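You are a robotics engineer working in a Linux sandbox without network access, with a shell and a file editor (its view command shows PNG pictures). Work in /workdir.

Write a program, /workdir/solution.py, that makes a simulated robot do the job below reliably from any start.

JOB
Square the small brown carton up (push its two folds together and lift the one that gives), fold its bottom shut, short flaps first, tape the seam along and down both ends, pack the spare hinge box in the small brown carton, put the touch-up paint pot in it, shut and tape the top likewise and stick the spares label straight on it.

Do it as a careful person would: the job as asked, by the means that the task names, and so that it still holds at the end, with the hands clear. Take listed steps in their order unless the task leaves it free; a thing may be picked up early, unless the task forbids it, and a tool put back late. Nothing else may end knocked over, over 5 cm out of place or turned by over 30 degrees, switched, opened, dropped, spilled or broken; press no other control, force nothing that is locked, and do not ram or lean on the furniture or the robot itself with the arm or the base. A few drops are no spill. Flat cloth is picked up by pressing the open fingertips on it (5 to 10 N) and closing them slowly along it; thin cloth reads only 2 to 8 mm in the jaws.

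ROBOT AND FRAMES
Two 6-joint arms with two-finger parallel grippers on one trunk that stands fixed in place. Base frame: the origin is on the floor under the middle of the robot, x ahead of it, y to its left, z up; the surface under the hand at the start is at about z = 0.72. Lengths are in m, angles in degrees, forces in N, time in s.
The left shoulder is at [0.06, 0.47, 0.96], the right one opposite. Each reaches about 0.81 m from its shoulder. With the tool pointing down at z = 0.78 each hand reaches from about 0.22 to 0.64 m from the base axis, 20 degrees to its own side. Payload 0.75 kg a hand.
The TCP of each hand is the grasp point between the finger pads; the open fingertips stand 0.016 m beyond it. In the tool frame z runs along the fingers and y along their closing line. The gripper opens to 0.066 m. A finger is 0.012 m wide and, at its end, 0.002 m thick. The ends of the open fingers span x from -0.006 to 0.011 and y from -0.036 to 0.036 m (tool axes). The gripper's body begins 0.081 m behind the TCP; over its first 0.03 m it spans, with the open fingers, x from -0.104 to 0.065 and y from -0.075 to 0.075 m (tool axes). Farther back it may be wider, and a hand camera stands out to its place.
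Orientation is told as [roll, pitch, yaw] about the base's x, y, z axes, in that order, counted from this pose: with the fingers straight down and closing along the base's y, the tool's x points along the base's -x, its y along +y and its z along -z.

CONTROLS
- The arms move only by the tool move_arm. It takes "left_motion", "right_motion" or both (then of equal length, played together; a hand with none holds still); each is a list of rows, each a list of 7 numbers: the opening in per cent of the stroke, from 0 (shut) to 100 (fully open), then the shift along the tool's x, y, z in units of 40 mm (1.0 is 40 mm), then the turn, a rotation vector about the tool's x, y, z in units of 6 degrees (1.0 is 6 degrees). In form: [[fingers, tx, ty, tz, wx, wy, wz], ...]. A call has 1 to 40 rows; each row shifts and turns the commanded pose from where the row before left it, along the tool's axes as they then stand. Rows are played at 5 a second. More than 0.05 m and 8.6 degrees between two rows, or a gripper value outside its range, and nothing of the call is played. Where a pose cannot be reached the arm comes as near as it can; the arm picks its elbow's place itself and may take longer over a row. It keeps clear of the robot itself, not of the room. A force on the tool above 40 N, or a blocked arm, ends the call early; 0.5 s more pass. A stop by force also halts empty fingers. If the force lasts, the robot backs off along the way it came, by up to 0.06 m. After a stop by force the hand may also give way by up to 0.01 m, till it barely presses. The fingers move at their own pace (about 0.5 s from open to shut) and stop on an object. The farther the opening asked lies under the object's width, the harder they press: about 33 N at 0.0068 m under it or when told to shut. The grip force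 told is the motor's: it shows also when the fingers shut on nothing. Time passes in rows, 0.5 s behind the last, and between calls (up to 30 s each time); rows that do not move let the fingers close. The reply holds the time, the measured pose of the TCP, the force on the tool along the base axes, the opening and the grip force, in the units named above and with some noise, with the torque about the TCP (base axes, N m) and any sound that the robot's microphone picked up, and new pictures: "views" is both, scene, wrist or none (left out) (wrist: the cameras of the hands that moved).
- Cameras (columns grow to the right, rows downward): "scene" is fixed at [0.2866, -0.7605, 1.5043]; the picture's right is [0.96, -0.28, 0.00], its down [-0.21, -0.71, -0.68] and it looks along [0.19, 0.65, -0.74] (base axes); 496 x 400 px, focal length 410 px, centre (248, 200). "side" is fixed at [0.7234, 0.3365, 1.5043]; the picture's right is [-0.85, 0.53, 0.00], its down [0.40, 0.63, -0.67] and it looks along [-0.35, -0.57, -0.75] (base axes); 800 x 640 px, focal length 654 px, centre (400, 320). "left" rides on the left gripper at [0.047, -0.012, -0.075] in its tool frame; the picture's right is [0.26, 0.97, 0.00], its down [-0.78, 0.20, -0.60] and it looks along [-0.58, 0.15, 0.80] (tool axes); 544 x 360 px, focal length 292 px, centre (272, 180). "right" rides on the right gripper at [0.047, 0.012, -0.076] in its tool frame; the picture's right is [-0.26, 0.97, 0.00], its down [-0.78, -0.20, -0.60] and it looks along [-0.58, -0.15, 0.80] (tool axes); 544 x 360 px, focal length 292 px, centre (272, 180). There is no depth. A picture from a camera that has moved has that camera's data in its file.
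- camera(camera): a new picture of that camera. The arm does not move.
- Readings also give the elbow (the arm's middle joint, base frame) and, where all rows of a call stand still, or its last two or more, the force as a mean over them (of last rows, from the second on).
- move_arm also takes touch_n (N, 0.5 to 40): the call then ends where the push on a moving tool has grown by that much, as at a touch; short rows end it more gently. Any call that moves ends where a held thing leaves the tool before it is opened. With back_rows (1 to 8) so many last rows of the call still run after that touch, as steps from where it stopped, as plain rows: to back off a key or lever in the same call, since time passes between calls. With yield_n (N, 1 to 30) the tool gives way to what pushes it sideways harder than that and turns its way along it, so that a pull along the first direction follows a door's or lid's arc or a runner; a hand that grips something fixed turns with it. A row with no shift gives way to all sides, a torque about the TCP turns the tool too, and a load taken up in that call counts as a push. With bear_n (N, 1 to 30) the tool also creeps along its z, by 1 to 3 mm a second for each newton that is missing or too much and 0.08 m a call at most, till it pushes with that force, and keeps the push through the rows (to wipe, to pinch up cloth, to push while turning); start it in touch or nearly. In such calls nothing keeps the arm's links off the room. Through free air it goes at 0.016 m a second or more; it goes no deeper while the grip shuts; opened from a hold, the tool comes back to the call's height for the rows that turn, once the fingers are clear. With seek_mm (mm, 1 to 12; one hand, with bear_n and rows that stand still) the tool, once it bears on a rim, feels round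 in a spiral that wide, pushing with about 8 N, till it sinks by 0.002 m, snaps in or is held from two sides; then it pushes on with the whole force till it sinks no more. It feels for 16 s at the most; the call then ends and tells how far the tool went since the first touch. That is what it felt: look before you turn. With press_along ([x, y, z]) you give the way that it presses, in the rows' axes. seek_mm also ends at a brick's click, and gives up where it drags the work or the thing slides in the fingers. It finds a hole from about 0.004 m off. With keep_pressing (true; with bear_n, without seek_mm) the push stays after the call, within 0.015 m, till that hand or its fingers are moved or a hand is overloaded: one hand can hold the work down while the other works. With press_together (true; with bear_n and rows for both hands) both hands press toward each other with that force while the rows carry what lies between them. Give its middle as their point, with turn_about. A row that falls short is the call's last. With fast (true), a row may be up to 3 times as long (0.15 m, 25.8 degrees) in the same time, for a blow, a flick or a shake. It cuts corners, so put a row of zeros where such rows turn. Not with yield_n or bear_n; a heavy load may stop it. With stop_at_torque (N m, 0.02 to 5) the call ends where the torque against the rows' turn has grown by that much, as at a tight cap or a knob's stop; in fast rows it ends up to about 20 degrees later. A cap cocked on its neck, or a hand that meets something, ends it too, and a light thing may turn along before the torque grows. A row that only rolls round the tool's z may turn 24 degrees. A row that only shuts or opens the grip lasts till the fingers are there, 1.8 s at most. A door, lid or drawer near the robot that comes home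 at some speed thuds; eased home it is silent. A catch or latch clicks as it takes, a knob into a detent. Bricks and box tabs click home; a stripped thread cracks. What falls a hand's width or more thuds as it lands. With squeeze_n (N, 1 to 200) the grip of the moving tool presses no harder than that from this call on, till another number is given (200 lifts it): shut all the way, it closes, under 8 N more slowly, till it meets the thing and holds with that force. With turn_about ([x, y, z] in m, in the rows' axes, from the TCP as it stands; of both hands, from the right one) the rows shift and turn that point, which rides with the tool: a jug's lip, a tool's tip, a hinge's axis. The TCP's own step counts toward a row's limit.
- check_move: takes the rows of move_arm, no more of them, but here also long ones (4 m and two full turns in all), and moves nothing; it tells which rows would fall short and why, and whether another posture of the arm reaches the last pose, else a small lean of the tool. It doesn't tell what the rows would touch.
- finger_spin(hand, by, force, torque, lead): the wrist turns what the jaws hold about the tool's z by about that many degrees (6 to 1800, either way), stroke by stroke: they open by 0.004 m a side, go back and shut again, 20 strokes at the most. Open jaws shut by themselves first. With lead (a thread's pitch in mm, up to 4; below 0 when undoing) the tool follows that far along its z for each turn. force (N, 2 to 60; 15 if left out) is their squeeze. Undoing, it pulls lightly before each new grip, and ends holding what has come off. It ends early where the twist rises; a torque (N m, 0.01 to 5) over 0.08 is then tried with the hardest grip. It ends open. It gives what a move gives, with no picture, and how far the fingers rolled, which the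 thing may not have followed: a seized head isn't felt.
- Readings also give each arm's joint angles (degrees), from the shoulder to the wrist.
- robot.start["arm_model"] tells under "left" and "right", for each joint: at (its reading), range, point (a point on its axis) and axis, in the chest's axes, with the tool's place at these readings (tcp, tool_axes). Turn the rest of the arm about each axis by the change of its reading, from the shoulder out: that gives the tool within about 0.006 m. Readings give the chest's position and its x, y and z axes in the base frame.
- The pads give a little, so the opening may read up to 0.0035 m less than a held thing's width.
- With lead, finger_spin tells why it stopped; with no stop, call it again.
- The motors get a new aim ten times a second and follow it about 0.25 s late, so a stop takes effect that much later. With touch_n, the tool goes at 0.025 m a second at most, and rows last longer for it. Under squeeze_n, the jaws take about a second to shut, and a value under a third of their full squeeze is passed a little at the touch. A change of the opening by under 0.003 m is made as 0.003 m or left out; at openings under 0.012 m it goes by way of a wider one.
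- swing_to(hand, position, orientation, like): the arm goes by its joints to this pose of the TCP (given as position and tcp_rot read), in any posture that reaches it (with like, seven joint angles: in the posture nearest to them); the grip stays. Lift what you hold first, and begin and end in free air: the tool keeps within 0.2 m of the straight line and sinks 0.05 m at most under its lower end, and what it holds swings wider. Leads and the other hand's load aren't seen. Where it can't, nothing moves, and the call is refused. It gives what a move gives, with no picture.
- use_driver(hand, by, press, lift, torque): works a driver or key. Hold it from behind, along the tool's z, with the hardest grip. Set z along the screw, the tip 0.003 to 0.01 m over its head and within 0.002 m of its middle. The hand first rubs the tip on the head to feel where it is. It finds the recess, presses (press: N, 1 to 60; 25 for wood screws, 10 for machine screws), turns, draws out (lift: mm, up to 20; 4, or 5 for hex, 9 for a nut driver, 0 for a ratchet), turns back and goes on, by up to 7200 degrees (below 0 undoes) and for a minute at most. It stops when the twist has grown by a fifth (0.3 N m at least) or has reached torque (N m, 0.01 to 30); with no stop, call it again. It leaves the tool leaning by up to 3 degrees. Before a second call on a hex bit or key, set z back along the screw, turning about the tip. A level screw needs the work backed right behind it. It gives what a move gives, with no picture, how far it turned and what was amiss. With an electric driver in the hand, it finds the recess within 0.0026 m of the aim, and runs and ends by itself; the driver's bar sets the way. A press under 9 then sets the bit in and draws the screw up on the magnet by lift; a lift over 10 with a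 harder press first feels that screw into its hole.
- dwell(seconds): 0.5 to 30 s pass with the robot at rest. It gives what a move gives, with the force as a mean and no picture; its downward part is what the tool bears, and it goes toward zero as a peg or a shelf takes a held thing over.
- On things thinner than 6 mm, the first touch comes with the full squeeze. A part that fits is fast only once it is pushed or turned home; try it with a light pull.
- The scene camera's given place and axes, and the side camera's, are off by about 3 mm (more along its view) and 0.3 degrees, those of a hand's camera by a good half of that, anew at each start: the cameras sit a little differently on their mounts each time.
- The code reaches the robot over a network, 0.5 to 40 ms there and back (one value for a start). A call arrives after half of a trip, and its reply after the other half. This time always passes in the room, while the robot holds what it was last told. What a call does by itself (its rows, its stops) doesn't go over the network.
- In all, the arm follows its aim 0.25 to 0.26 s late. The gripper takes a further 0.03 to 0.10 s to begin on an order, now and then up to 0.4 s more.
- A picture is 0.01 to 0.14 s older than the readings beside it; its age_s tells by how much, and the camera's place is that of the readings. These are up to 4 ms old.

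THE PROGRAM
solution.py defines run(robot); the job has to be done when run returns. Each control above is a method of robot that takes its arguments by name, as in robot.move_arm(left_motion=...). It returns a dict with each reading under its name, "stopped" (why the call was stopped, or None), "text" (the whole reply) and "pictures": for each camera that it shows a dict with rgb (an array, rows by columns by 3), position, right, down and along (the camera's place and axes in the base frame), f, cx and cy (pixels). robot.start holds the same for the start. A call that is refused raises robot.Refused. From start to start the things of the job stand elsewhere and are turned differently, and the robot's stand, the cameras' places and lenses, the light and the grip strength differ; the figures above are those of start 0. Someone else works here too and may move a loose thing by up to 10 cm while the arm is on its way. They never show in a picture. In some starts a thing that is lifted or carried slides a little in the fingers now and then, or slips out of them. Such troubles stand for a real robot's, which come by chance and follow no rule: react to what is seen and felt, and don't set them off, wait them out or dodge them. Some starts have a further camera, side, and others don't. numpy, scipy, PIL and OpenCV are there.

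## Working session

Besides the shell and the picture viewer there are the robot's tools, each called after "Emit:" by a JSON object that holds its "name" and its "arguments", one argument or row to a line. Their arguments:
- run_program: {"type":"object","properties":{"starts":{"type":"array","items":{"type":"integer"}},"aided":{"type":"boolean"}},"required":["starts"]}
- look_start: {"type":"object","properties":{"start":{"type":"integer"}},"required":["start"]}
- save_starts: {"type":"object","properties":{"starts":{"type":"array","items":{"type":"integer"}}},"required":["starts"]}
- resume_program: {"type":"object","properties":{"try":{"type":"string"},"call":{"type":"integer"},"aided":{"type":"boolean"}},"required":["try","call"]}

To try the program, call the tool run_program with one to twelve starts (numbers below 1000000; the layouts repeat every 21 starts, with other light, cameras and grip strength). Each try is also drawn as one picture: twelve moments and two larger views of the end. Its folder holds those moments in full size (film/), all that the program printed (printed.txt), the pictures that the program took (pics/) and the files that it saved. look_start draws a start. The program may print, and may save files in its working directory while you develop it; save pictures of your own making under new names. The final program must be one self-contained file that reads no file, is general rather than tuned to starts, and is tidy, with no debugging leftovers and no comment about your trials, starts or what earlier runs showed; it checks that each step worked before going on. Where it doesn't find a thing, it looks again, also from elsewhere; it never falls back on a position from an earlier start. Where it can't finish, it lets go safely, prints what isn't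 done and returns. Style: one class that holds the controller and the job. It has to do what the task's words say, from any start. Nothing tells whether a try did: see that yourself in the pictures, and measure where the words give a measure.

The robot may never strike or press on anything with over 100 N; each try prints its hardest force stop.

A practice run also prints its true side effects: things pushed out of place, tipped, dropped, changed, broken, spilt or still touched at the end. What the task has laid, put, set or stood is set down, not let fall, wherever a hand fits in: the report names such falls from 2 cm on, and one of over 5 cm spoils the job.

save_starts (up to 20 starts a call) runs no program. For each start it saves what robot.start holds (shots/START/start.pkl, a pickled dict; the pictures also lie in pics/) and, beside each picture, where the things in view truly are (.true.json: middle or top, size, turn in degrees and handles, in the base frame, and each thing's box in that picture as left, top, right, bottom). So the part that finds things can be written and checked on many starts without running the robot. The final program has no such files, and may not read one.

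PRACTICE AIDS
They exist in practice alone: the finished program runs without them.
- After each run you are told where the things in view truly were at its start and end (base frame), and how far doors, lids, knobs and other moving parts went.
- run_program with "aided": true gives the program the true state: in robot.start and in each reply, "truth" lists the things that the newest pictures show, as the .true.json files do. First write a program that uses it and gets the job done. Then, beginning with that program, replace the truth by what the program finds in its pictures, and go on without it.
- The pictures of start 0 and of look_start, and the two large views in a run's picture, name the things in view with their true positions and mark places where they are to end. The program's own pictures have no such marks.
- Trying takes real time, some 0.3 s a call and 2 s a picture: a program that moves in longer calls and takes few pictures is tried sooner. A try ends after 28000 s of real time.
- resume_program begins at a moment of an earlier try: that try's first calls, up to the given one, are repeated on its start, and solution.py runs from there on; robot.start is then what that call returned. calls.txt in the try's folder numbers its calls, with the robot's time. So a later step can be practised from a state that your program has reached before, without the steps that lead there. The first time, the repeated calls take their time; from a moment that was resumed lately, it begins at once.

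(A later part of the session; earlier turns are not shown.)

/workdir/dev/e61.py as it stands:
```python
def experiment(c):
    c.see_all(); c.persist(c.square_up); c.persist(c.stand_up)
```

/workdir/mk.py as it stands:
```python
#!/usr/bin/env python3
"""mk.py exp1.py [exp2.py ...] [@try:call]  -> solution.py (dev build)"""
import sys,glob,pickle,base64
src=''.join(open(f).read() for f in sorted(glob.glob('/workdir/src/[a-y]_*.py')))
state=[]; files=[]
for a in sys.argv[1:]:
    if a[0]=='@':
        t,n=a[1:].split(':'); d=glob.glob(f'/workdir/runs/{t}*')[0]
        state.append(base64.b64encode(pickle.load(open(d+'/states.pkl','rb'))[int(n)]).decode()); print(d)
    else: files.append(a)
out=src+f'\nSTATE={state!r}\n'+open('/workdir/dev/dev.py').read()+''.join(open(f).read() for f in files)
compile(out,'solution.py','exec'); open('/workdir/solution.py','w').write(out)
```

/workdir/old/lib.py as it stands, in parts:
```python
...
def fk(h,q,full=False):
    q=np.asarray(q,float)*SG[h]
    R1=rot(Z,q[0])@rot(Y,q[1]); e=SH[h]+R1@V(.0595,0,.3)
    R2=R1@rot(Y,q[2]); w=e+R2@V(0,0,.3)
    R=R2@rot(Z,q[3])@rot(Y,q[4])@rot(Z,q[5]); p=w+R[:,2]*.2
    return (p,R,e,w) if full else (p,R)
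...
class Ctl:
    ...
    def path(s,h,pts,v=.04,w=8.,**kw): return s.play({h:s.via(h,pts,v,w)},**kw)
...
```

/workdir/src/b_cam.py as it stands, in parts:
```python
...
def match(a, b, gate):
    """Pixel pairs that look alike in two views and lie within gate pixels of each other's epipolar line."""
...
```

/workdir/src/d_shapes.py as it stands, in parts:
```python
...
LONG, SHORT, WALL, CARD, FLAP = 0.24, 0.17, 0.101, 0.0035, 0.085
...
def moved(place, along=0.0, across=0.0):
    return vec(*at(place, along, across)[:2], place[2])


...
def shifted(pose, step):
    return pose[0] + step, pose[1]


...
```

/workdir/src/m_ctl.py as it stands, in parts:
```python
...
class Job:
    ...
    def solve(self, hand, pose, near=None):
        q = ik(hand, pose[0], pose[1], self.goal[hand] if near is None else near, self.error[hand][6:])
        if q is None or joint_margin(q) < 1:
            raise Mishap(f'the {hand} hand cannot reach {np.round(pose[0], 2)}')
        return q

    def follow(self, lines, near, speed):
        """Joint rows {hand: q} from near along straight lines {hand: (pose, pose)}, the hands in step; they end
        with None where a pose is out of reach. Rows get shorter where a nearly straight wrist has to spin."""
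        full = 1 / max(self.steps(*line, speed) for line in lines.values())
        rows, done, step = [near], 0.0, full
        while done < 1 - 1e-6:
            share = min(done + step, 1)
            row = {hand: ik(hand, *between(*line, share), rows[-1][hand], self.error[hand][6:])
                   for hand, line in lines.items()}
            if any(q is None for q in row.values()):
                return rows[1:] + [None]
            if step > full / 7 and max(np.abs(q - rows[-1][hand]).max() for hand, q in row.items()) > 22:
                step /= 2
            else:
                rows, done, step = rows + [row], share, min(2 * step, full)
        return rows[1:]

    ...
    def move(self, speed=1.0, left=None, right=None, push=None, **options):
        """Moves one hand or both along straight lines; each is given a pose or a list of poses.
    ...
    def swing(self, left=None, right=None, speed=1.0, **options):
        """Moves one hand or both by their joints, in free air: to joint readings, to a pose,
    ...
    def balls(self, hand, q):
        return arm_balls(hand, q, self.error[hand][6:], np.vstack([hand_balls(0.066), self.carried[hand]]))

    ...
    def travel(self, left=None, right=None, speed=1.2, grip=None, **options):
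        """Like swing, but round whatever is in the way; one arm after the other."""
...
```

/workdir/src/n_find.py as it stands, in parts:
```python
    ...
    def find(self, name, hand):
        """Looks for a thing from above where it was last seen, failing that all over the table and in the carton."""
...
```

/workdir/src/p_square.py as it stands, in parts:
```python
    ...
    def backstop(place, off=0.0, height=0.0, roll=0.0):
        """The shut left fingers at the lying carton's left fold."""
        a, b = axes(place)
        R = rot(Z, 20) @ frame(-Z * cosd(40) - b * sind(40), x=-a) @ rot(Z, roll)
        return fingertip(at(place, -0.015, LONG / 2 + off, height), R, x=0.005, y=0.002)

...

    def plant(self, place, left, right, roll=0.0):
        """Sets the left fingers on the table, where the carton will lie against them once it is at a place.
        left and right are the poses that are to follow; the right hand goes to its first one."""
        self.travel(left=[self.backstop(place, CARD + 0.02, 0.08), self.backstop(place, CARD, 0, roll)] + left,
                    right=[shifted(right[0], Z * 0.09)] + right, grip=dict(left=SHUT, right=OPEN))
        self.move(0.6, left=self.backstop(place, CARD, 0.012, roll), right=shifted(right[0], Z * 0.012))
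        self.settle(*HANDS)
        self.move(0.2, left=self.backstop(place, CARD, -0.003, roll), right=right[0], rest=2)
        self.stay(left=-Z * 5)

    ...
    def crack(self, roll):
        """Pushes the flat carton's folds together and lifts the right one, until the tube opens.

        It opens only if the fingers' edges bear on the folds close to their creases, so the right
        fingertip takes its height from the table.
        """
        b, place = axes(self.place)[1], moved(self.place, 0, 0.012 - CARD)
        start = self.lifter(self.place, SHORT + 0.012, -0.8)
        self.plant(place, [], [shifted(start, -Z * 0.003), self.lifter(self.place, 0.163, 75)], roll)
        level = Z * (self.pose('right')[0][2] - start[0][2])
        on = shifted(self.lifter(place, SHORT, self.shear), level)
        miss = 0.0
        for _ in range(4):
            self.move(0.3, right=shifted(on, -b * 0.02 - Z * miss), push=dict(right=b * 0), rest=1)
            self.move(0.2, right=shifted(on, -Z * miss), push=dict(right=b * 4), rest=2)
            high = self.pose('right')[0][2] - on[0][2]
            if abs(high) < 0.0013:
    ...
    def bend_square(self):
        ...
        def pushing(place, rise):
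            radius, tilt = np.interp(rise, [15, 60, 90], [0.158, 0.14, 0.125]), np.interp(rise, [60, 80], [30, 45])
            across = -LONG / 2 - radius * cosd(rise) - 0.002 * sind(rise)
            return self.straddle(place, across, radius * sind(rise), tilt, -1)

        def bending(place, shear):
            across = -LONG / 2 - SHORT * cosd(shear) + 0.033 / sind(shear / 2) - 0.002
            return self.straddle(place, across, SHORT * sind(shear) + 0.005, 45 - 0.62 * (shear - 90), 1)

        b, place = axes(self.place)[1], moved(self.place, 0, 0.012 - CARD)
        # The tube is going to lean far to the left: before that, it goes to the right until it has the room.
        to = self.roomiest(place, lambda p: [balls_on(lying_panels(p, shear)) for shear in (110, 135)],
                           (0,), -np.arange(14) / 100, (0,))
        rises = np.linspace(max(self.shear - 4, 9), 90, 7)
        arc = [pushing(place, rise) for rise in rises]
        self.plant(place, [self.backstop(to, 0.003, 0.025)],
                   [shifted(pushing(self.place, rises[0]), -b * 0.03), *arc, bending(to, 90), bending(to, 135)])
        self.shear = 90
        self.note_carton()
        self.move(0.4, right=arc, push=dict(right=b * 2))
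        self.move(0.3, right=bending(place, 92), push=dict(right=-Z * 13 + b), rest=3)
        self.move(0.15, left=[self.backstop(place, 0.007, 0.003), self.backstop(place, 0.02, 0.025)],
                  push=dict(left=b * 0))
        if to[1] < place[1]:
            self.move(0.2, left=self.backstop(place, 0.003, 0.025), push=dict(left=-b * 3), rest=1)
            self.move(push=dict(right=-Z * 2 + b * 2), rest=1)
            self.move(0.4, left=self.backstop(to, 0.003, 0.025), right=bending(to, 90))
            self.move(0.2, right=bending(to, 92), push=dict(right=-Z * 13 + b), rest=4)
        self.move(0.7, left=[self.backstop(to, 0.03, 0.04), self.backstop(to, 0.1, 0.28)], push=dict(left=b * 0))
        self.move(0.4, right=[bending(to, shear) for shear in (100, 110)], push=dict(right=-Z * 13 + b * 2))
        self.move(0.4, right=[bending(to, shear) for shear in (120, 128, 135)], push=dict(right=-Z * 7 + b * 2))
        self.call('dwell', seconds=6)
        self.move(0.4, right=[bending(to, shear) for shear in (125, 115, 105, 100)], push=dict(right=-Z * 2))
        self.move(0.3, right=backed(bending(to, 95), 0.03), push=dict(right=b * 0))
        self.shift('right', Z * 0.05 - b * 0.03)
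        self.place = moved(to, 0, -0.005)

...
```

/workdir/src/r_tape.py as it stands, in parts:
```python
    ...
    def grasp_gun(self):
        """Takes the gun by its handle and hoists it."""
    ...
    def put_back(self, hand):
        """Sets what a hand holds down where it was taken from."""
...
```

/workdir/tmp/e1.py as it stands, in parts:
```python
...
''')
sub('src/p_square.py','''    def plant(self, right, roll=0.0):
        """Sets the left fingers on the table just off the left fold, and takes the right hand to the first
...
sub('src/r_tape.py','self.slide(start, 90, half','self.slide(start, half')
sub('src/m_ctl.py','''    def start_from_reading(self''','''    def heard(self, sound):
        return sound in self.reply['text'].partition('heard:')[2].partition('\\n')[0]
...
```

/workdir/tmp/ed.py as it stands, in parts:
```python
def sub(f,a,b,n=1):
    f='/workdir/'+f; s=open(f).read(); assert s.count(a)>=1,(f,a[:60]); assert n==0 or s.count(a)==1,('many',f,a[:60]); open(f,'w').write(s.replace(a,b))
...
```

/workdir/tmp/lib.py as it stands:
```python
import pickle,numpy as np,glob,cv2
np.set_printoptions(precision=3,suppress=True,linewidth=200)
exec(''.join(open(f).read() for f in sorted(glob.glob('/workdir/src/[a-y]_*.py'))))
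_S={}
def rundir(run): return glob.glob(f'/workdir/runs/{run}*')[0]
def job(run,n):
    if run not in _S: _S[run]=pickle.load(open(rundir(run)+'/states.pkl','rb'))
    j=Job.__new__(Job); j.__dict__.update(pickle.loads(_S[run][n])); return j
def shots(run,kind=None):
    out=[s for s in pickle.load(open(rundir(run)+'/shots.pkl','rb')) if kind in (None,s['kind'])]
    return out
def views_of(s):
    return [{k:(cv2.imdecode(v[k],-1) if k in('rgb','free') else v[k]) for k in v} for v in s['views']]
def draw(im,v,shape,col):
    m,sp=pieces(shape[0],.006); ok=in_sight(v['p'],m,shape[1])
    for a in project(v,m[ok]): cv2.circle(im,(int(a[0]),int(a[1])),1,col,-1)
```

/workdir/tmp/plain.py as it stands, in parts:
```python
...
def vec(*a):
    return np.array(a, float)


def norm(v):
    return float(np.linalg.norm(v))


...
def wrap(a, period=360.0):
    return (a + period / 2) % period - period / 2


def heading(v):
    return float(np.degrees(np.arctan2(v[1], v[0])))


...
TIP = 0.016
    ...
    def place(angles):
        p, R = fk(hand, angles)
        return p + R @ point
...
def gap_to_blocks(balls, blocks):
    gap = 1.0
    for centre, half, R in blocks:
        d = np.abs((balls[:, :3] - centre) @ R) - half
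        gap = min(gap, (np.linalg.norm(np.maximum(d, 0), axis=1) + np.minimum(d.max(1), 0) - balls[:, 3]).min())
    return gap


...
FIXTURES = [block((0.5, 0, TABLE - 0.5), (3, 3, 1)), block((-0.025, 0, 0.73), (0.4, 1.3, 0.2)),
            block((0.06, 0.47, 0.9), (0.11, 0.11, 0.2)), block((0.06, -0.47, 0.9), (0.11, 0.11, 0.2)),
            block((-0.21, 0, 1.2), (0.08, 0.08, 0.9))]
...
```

```bash
cd /workdir && cat src/r_tape.py; cat tmp/ed.py
```

```text
    # ----- tape

    def hoisting(self, place):
        """Poses that lift the gun from its place, nearly level. It sinks in the fingers till its handle meets the
        gripper's body. It rolls and veers so that the wrist stays bent, and comes nearer where the arm is stretched."""
        out = (at(place) - SHOULDER['right'])[:2]
        nearer = -unit(out) * np.clip(norm(out) - 0.44, 0, 0.12)

        def way(roll, veer):
            poses = []
            for height, share in ((0.012, 0), (0.05, 0.2), (0.09, 0.6), (0.14, 0.9), (0.2, 1)):
                turned = place + vec(*nearer, veer) * share
                R = rot(Z, turned[2]) @ rot(Y, 10 * share) @ rot(X, roll * share)
                poses.append((at(turned, *GUN_GRASP[0][:2], GUN_HEIGHT + GUN_GRASP[0][2] + height), R @ GUN_GRASP[1]))
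            room = max([self.room('right', q, poses) for q in ik_all('right', *poses[0])[:1]], default=-99)
            return min(room, 18) - abs(veer) / 15 - abs(roll) / 8, poses

        return max((way(roll, veer) for roll in (0, 10, -10, 20, -20) for veer in (0, 15, 30, -15, -30, -45)),
                   key=lambda choice: choice[0])[1]

    def grasp_gun(self):
        """Takes the gun by its handle and hoists it."""
        place = self.find('gun', 'right')
        lying = at(place, height=GUN_HEIGHT), rot(Z, place[2])
        grasp, hoist = compose(lying, GUN_GRASP), self.hoisting(place)
        self.travel(right=[shifted(grasp, Z * 0.07), grasp] + hoist, grip=dict(right=80), rest=2)
        if not self.still_there('gun', 'right'):
            raise Mishap('the gun has been moved')
        if not self.gun_astray and (self.gun_home is None or norm(at(place) - at(self.gun_home)) > 0.03):
            self.gun_home = place
        self.move(0.6, right=grasp)
        self.settle('right')
        self.gun_astray = True
        self.fingers(right=SHUT, squeeze_n=200)
        if not 0.016 < self.opening('right') < 0.028:
            raise Mishap('the fingers have missed the gun')
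        self.hold_gun(compose(inverse(self.pose('right')), lying))
        self.move(0.6, right=hoist)
        self.see_gun_in_hand()

    def take_gun(self):
        """Takes the gun while the left hand keeps the flaps down."""
        for _ in range(3):
            try:
                return self.grasp_gun()
            except Mishap as why:
                if self.held['right'] or isinstance(why, Unseen):
                    raise
                print(f'Taking the gun again: {why}.')
                self.stay(left=-Z * 5)
                self.move(0.2, left=[shifted(self.on_seam(), Z * 0.003), self.on_seam()], push=dict(left=-Z * 8))
                self.back_off('right')
        raise Mishap('the gun cannot be taken')

    def see_gun_in_hand(self):
        in_hand = gun_in_hand(self.look('right'), self.pose('right'), self.in_hand)
        if in_hand is None:
            raise Mishap('the gun is not to be seen in the fingers')
        self.hold_gun(in_hand)

    def hold_gun(self, in_hand):
        self.in_hand, self.held['right'] = in_hand, 'gun'
        self.load['right'] = 5.4, in_hand[0] + in_hand[1] @ vec(-0.026, -0.009, 0)
        self.point['right'] = in_hand[0] + in_hand[1] @ ROLLER
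        self.carried['right'] = placed_balls(in_hand, GUN_BALLS)
        self.blocks.pop('gun', None)

    def put_back(self, hand):
        """Sets what a hand holds down where it was taken from."""
        name = self.held[hand]
        if name == 'gun':
            way = self.hoisting(self.gun_home)[::-1]
            self.way_back[name], self.things[name] = way + [shifted(way[-1], -Z * 0.012)], self.gun_home
        way = self.way_back[name]
        self.travel(**{hand: way}, speed=0.8)
        self.move(0.5, **{hand: way[:-1]})
        self.release(hand)
        self.gun_astray &= name != 'gun'
        self.move(0.2, **{hand: way[-1]}, rest=2)
        self.fingers(**{hand: 80 if name == 'gun' else OPEN}, squeeze_n=200)
        self.shift(hand, Z * 0.07, 0.6)

    def tidy_gun(self):
        """Takes a gun that has slipped out of the fingers back to its place."""
        if self.gun_astray:
            off = self.find('gun', 'right') - self.gun_home
            if norm(off[:2]) > 0.025 or abs(wrap(off[2])) > 12:
                self.grasp_gun()
                self.put_back('right')

    def roller(self):
        """Where the gun's roller is, in the carton's axes and from the middle of its top."""
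        p, R = self.pose('right')
        return rot(Z, -self.place[2]) @ (p + R @ self.point['right'] - at(self.place, height=self.rim + 0.002))

    def rolling(self, along, height, slope):
        """The tool's pose that puts the roller at a place over the seam."""
        gun = gun_at(moved(self.place, 0, self.aside), along, self.rim + 0.002 + height, slope)
        return compose(gun, inverse(self.in_hand))

    def roll_to(self, stops, force, speed=0.3, **options):
        """Moves the roller through some stops, and steers it back over the seam."""
        self.move(speed, right=[self.rolling(*stop) for stop in stops], push=dict(right=force), **options)
        self.aside = np.clip(self.aside - 0.6 * self.roller()[1], -0.012, 0.012)

    def bear_on(self, stop, direction, wanted, force):
        """The tape takes only under a firm push, and the soft arm and grip give back some of what they are told.
        Tells the force to ask for to get the wanted one."""
        for _ in range(4):
            lack = wanted - self.pushing('right', direction)
            if lack < 0.4:
                break
            force = min(force + 1.2 * lack, 2 * wanted)
            self.roll_to([stop], direction * force, rest=3)
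        return force

    def tape_far_end(self):
        """Runs the roller up the far end wall and onto the top."""
        a, r, wall = axes(self.place)[0], ROLLER_RADIUS, END + ROLLER_RADIUS
        self.aside = 0.0
        steep = next((slope for slope in (104, 101, 98)
                      if elbow_bend('right', self.rolling(wall, -0.03, slope)) > 70), 95)
        stops = (END + 0.04, 0.03, 90), (END + 0.03, -0.04, steep), (0, r, 85), (-wall, -0.05, 35)
        self.travel(right=[self.rolling(*stop) for stop in stops], speed=0.8, rest=2)
        self.see_gun_in_hand()
        self.move(0.5, right=self.rolling(*stops[1]))
        self.settle('right')
        self.move(push=dict(left=-Z * 10), rest=1)
        for wanted in (6, 6.5, 7):
            self.roll_to([(wall, -0.04, steep)], a * 0)
            self.roll_to([(wall, -0.04, steep)], -a * 6, rest=3)
            force = self.bear_on((wall, -0.04, steep), -a, wanted, 6)
            self.roll_to([(wall, -0.002, steep)], -a * force)
            if self.heard('rip') or wanted == 7:
                break
            # No tape is unrolling, so its end has not stuck.
            self.roll_to([(wall + 0.008, -0.002, steep)], a * 0)
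            self.roll_to([(wall + 0.008, -0.04, steep)], a * 0)
        low = np.clip(-self.roller()[2], 0, 0.015)
        if low > 0.005:
            self.roll_to([(wall, low - 0.002, steep)], -a * force)
        along = END + r * 0.3
        self.roll_to([(END + r * 0.8, r * 0.6 + low, steep - 4), (along, r + low + 0.004, steep - 8)], -a * 2.5, 0.15)
        # The tape drags on the roller, which has to be past the edge before it presses.
        for _ in range(6):
            if self.roller()[0] > END - 0.011:
                along, low = along - 0.006, low + np.clip(r + 0.003 - self.roller()[2], 0, 0.004)
                self.roll_to([(along, r + low + 0.004, steep - 10)], -a * 2.5)
        self.roll_to([(along - 0.005, r, 88)], -Z * 9 - a * 2.5, rest=2)
        if self.roller()[2] < 0.002:
            raise Mishap('the roller has dropped off the far edge')
        self.roll_to([(END - 0.04, r, 88)], -Z * 11 - a)

    def hold_beside_seam(self):
        """The roller now keeps the flaps down: the left hand makes way and holds the carton beside the seam."""
        b = axes(self.place)[1]
        hold = fingertip(at(self.place, 0, 0.062, self.rim + 0.002), leaning(rot(Z, 30) @ b, 45), x=0.005)
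        self.shift('left', Z * 0.025, 0.3, push=dict(left=b * 0))
        self.move(0.6, left=shifted(hold, Z * 0.025), grip=dict(left=SHUT))
        self.move(0.3, left=hold)
        self.move(push=dict(left=-Z * 9), rest=3)

    def tape_along(self):
        """Runs the roller along the seam up to the near edge. Only a steep gun presses hard without turning in
        the fingers."""
        a = axes(self.place)[0]
        for along in (0.04, 0, -0.04, -0.08, -0.118, -0.123, -0.129, -0.136):
            if self.roller()[0] > 0.006 - END:
                lag = self.goal['right'][0] - self.joints('right')[0]
                self.trim['right'][0] = np.clip(self.trim['right'][0] + 0.8 * lag, -3, 3)
                self.roll_to([(along, ROLLER_RADIUS, 88)], -Z * 11 - a)

    def tape_near_end(self):
        """Runs the roller over the near edge and down the end wall, and tilts the gun till its blade cuts."""
        (a, b), r, wall = axes(self.place), ROLLER_RADIUS, -END - ROLLER_RADIUS
        self.roll_to([(0.008 - END, r, 70), (0.004 - END, r, 37)], -Z * 2 - a, 0.4)
        self.roll_to([(-END - r * 0.8, r * 0.5, 35), (wall - 0.002, -0.008, 34)], -Z * 3 - a, 0.15)
        for past in (0.012, 0.022, 0.032):
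            if self.roller()[2] > -0.005 or self.roller()[0] > wall:
                self.roll_to([(wall - past, -0.008, 34)], -Z * 3 - a, 0.15)
        if self.roller()[2] > -0.003:
            raise Mishap('the roller does not get over the near edge')
        self.trim['right'][0] = 0
        for depth in (0.009, 0.02, 0.024):
            self.roll_to([(wall, -depth, 34)], a * 5.5, 0.2, rest=4)
            force = self.bear_on((wall, -depth, 34), a, 5.8, 5.5)
            self.roll_to([(wall, -0.03, 34)], a * force - Z * 2, 0.2)
            if self.roller()[2] < -0.017:
                break
            # The roller has caught on the wall's upper edge.
            self.roll_to([(wall - 0.003, -0.02, 34)], -Z * 2 - a, 0.1, rest=2)
        self.roll_to([(wall, -0.05, 34)], a * force - Z * 2, 0.2)
        for slope in (43, 48, 53, 58, 64):
            self.roll_to([(wall, -0.05, slope)], a * force, 0.4, rest=1)
            if self.heard('snap'):
                break
        self.roll_to([(-END - 0.04, -0.04, slope), (-END - 0.06, 0.08, 60)], a * 0, 0.45)
        hold = self.aim('left')
        self.move(0.5, left=[shifted(hold, Z * 0.03), shifted(hold, Z * 0.1 + b * 0.06)], push=dict(left=a * 0))

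    def taped_at(self, along):
        """Whether the last pictures show tape on both sides of the seam: on the top or, beyond it, down an end wall."""
        (a, b), side = axes(self.place), np.sign(along)
        pose = ((at(self.place, along, 0, self.rim + 0.003), frame(Z, y=b)) if abs(along) < END
                else (at(self.place, side * END, 0, self.rim + END - abs(along)), frame(a * side, y=b)))
        panels = standing_panels(self.place, self.rim, np.full(4, 90))
        return tape_shows(self.views, pose, panels) > 0.43

    def check_tape(self):
        """Looks whether the tape shows all along the seam and on both ends. After three passes, less will do."""
        self.see_carton(*HANDS, ends=True)
        shows = [self.taped_at(side * along)
                 for along in (0.02, 0.05, 0.08, 0.11, END + 0.013, END + 0.035) for side in (1, -1)]
        self.taped = all(shows) or self.passes > 2 and self.flaps[::2].min() > 85 and any(shows[:8])
        if self.taped:
            self.flaps, self.passes = np.full(4, 90.0), 0
            self.note_carton()
        if self.taped and not all(shows):
            self.doubts.append(f'the tape on the {"bottom" if self.rim == HIGH_RIM else "top"} does not show all along')

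    def shut_and_tape(self):
        """Shuts the upper end and tapes it; again where some of the tape does not show."""
        if self.passes:
            self.check_tape()
        while not self.taped:
            if self.passes > 3:
                raise Mishap('no tape holds the flaps')
            self.shut_flaps()
            self.take_gun()
            self.passes += 1
            self.tape_far_end()
            self.hold_beside_seam()
            self.tape_along()
            self.tape_near_end()
            self.put_back('right')
            self.check_tape()

    # ----- turning over

    def turn_over(self):
        """Turns the carton, end over end, onto its taped bottom."""
        if self.rim == LOW_RIM:
            return
        half = SHORT / 2 + 0.002

        def stop(place, height, roll):
            b = axes(place)[1]
            return at(place, height=height), b, rot(b, roll) @ -Z, 12 * cosd(roll)

        def bulk(height, roll, rim):
            return lambda place: [balls_on(standing_panels(place, rim, np.zeros(4))),
                                  self.pinched_bulk(stop(place, height, roll), half + 0.02)]

        xs, ys, headings = (-0.03, -0.015, 0), (-0.02, 0, 0.02), (0, 8, 16)
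        start = self.roomiest(vec(0.355, -0.08, -4), bulk(0.128, 0, HIGH_RIM), xs, ys, headings)
        end = self.roomiest(vec(0.36, -0.085, -4), bulk(0.061, 180, LOW_RIM), xs, ys, headings)
        for _ in range(3):
            self.slide(start, half, HIGH_RIM - 0.07)
            self.see_carton(*HANDS)
            if self.is_at(start, 0.015, 7, along=0.06):
                break
        high = vec(0.36, -0.08, 0)
        stops = [stop(self.place, 0.128, 0), stop(self.place, 0.145, 0)]
        stops += [stop(high, 0.2, roll) for roll in range(0, 181, 30)] + [stop(end, 0.09, 180), stop(end, 0.061, 180)]
        self.pinch_and_turn(stops, half, 10)
        self.place, self.rim, self.flaps, self.taped = end, LOW_RIM, np.zeros(4), False
        self.see_carton(*HANDS)
def sub(f,a,b,n=1):
    f='/workdir/'+f; s=open(f).read(); assert s.count(a)>=1,(f,a[:60]); assert n==0 or s.count(a)==1,('many',f,a[:60]); open(f,'w').write(s.replace(a,b))
def cut(f,a,b,new):
    """replace from the start of a up to (not including) b"""
    f='/workdir/'+f; s=open(f).read(); i=s.index(a); j=s.index(b,i+1) if b else len(s); open(f,'w').write(s[:i]+new+s[j:])
```

```bash
cd /workdir && python3 - <<'E'
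exec(open('tmp/ed.py').read())
sub('src/m_ctl.py','''    def follow(self, lines, near, speed):''','''    def stiffly(self, hand, pose):
        """Joint readings that take the fingertips to where they are at a pose, with the wrist's joints at rest.
        A nearly straight wrist would have to spin to keep the tool's bearing."""
        def miss(arm):
            p, R = fk(hand, vec(*arm, *self.goal[hand][3:]), self.error[hand][6:])
            return 1000 * (p - pose[0] + (R - pose[1])[:, 2] * TIP)
        return vec(*least_squares(miss, self.goal[hand][:3]).x, *self.goal[hand][3:])

    def follow(self, lines, near, speed):''')
E
cat > tmp/b2.py <<'E'
exec(open('tmp/lib.py').read())
import re,os
for run in sorted(glob.glob('runs/09[4579]_*')):
    name=os.path.basename(run)
    if not os.path.exists(run+'/trace.txt'): continue
    L=open(run+'/trace.txt').read().split('\n')
    for i,l in enumerate(L):
        m=re.match(r'#(\d+) room bend_square \[(.*?)\]',l)
        if not m: continue
        to=np.array(m[2].split(),float)*(.001,.001,1)
        k=[x for x in L[i+1:i+30] if re.match(r'#\d+ bend_square',x)]
        n=int(k[2].split()[0][1:])
        j=job(name,n); place=moved(j.place,0,.012-CARD)
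        j.goal['left']=j.solve('left',j.backstop(place,.003,.025))
        out=[np.round(j.goal['left'])]
        for pose in (j.backstop(to,.003,.025),j.backstop(to,.03,.04),j.backstop(to,.1,.28)):
            q=j.stiffly('left',pose); p,R=fk('left',q,j.error['left'][6:])
            out.append((round(np.degrees(np.arccos(-R[2,2]))),round(heading(R[:,2])),round(1000*gap_to_blocks(j.balls('left',q),FIXTURES))))
        print(name[4:],round(1000*(to[1]-place[1])),*out,round(1000*gap_to_blocks(j.balls('left',j.goal['left']),FIXTURES)))
E
python3 tmp/b2.py
```

```text
start1014 0 [ 48.  32. 123. 126.  20. -59.] (40, -71, 2) (40, -69, 17) (67, -54, 95) 2
start1015 -100 [ 54.  33. 121. 140.  16. -67.] (47, -72, -2) (46, -71, 14) (67, -64, 147) 2
start1016 0 [ 52.  32. 122. -44. -18. 118.] (40, -69, 2) (40, -67, 17) (67, -55, 93) 2
start1017 -10 [ 52.  32. 122. 131.  17. -65.] (41, -70, 1) (40, -68, 16) (67, -56, 99) 2
start1018 0 [ 50.  31. 123. -43. -18. 120.] (40, -69, 2) (40, -67, 17) (68, -54, 92) 2
start1019 -80 [ 46.  35. 114. 113.  17. -40.] (45, -77, -1) (44, -76, 14) (64, -64, 159) 2
start1020 -70 [ 55.  36. 113. 131.  12. -45.] (45, -73, -1) (44, -71, 15) (64, -64, 156) 2
start1021 0 [ 49.  31. 125. 133.  18. -65.] (40, -70, 2) (40, -68, 17) (68, -54, 89) 2
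start1022 -80 [ 54.  35. 115. 126.  13. -50.] (46, -73, -1) (45, -72, 14) (65, -64, 154) 2
start1023 -40 [ 50.  32. 122. 136.  18. -62.] (43, -71, 0) (42, -70, 16) (67, -58, 114) 2
start1024 -90 [ 47.  36. 113. 108.  19. -39.] (46, -77, -1) (45, -75, 14) (64, -64, 161) 2
start1025 0 [ 50.  31. 124. -46. -19. 118.] (40, -69, 2) (40, -67, 17) (68, -54, 90) 2
start1026 -128 [ 37.  39. 104.  75.  29. -27.] (44, -98, 0) (43, -97, 15) (58, -81, 176) 2
start1026 -110 [ 37.  39. 104.  75.  29. -27.] (46, -89, -1) (45, -87, 14) (60, -71, 187) 2
start1027 -80 [ 54.  36. 113. 123.  13. -46.] (46, -74, -1) (45, -72, 14) (64, -64, 157) 2
start1028 -80 [ 54.  35. 114. 131.  12. -53.] (46, -73, -1) (45, -71, 14) (65, -64, 156) 2
start2016 -90 [ 55.  36. 113. 123.  12. -47.] (47, -74, -2) (46, -73, 14) (65, -66, 158) 2
start2017 -50 [ 45.  35. 116. 109.  20. -42.] (43, -77, 0) (43, -75, 15) (64, -61, 144) 2
start2018 -50 [ 47.  32. 121. 128.  19. -57.] (43, -73, 0) (43, -72, 15) (66, -60, 123) 2
start2998 -80 [ 46.  37. 111. 101.  21. -34.] (45, -78, -1) (44, -77, 14) (63, -65, 164) 2
start2999 0 [ 50.  31. 124. 137.  16. -63.] (40, -69, 2) (40, -67, 17) (68, -54, 90) 2
start3000 -80 [ 54.  35. 114. 123.  12. -49.] (46, -74, -1) (45, -73, 14) (65, -65, 156) 2
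start3001 -80 [ 55.  35. 114. 131.  12. -52.] (46, -73, -1) (45, -72, 14) (65, -64, 155) 2
start3002 -80 [ 54.  35. 114. 134.  12. -55.] (46, -72, -1) (45, -71, 14) (65, -64, 156) 2
start3003 -90 [ 55.  36. 114. 128.  12. -50.] (47, -73, -2) (46, -72, 14) (65, -65, 158) 2
start3004 -50 [ 43.  35. 114. 104.  21. -39.] (43, -78, 0) (42, -76, 15) (63, -61, 150) 2
start3005 -40 [ 49.  32. 122. 136.  18. -62.] (43, -71, 0) (42, -70, 16) (67, -58, 113) 2
start50005 -60 [ 51.  31. 124. -46. -19. 116.] (44, -72, 0) (43, -71, 15) (67, -61, 118) 2
start50005 -90 [ 48.  32. 123. -55. -20. 122.] (46, -75, -1) (45, -73, 14) (67, -63, 139) 2
start50005 -120 [ 38.  33. 119.  98.  23. -45.] (47, -81, -2) (46, -80, 14) (64, -66, 161) 2
```

```bash
cd /workdir && python3 - <<'E'
exec(open('tmp/ed.py').read())
f='src/p_square.py'
sub(f,'''    def plant(self, place, left, right, roll=0.0):
        """Sets the left fingers on the table, where the carton will lie against them once it is at a place.
        left and right are the poses that are to follow; the right hand goes to its first one."""
        self.travel(left=[self.backstop(place, CARD + 0.02, 0.08), self.backstop(place, CARD, 0, roll)] + left,
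''','''    def plant(self, place, right, roll=0.0):
        """Sets the left fingers on the table, where the carton will lie against them once it is at a place.
        The right hand goes to the first of the poses that it is to follow."""
        self.travel(left=[self.backstop(place, CARD + 0.02, 0.08), self.backstop(place, CARD, 0, roll)],
''')
sub(f,'''        self.plant(place, [], [shifted(start''','''        self.plant(place, [shifted(start''')
sub(f,'''        self.plant(place, [self.backstop(to, 0.003, 0.025)],
                   [shifted(pushing(self.place, rises[0]), -b * 0.03), *arc, bending(to, 90), bending(to, 135)])''','''        self.plant(place, [shifted(pushing(self.place, rises[0]), -b * 0.03), *arc, bending(to, 90), bending(to, 135)])''')
sub(f,'''            self.move(0.4, left=self.backstop(to, 0.003, 0.025), right=bending(to, 90))
''','''            pushed = fk('left', self.stiffly('left', self.backstop(to, 0.003, 0.025)), self.error['left'][6:])
            self.move(0.4, left=pushed, right=bending(to, 90))
''')
sub(f,'''        self.move(0.7, left=[self.backstop(to, 0.03, 0.04), self.backstop(to, 0.1, 0.28)], push=dict(left=b * 0))
''','''        for off, height in ((0.03, 0.04), (0.1, 0.28)):
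            self.swing(left=self.stiffly('left', self.backstop(to, off, height)), speed=0.7, press=dict(left=b * 0))
''')
sub('src/r_tape.py','''            off = self.find('gun', 'right') - self.gun_home
            if norm(off[:2]) > 0.025 or abs(wrap(off[2])) > 12:
                self.grasp_gun()
                self.put_back('right')
''','''            self.grasp_gun()
            self.put_back('right')
''')
E
./mk.py dev/e61.py
```

```text
(no output)
```

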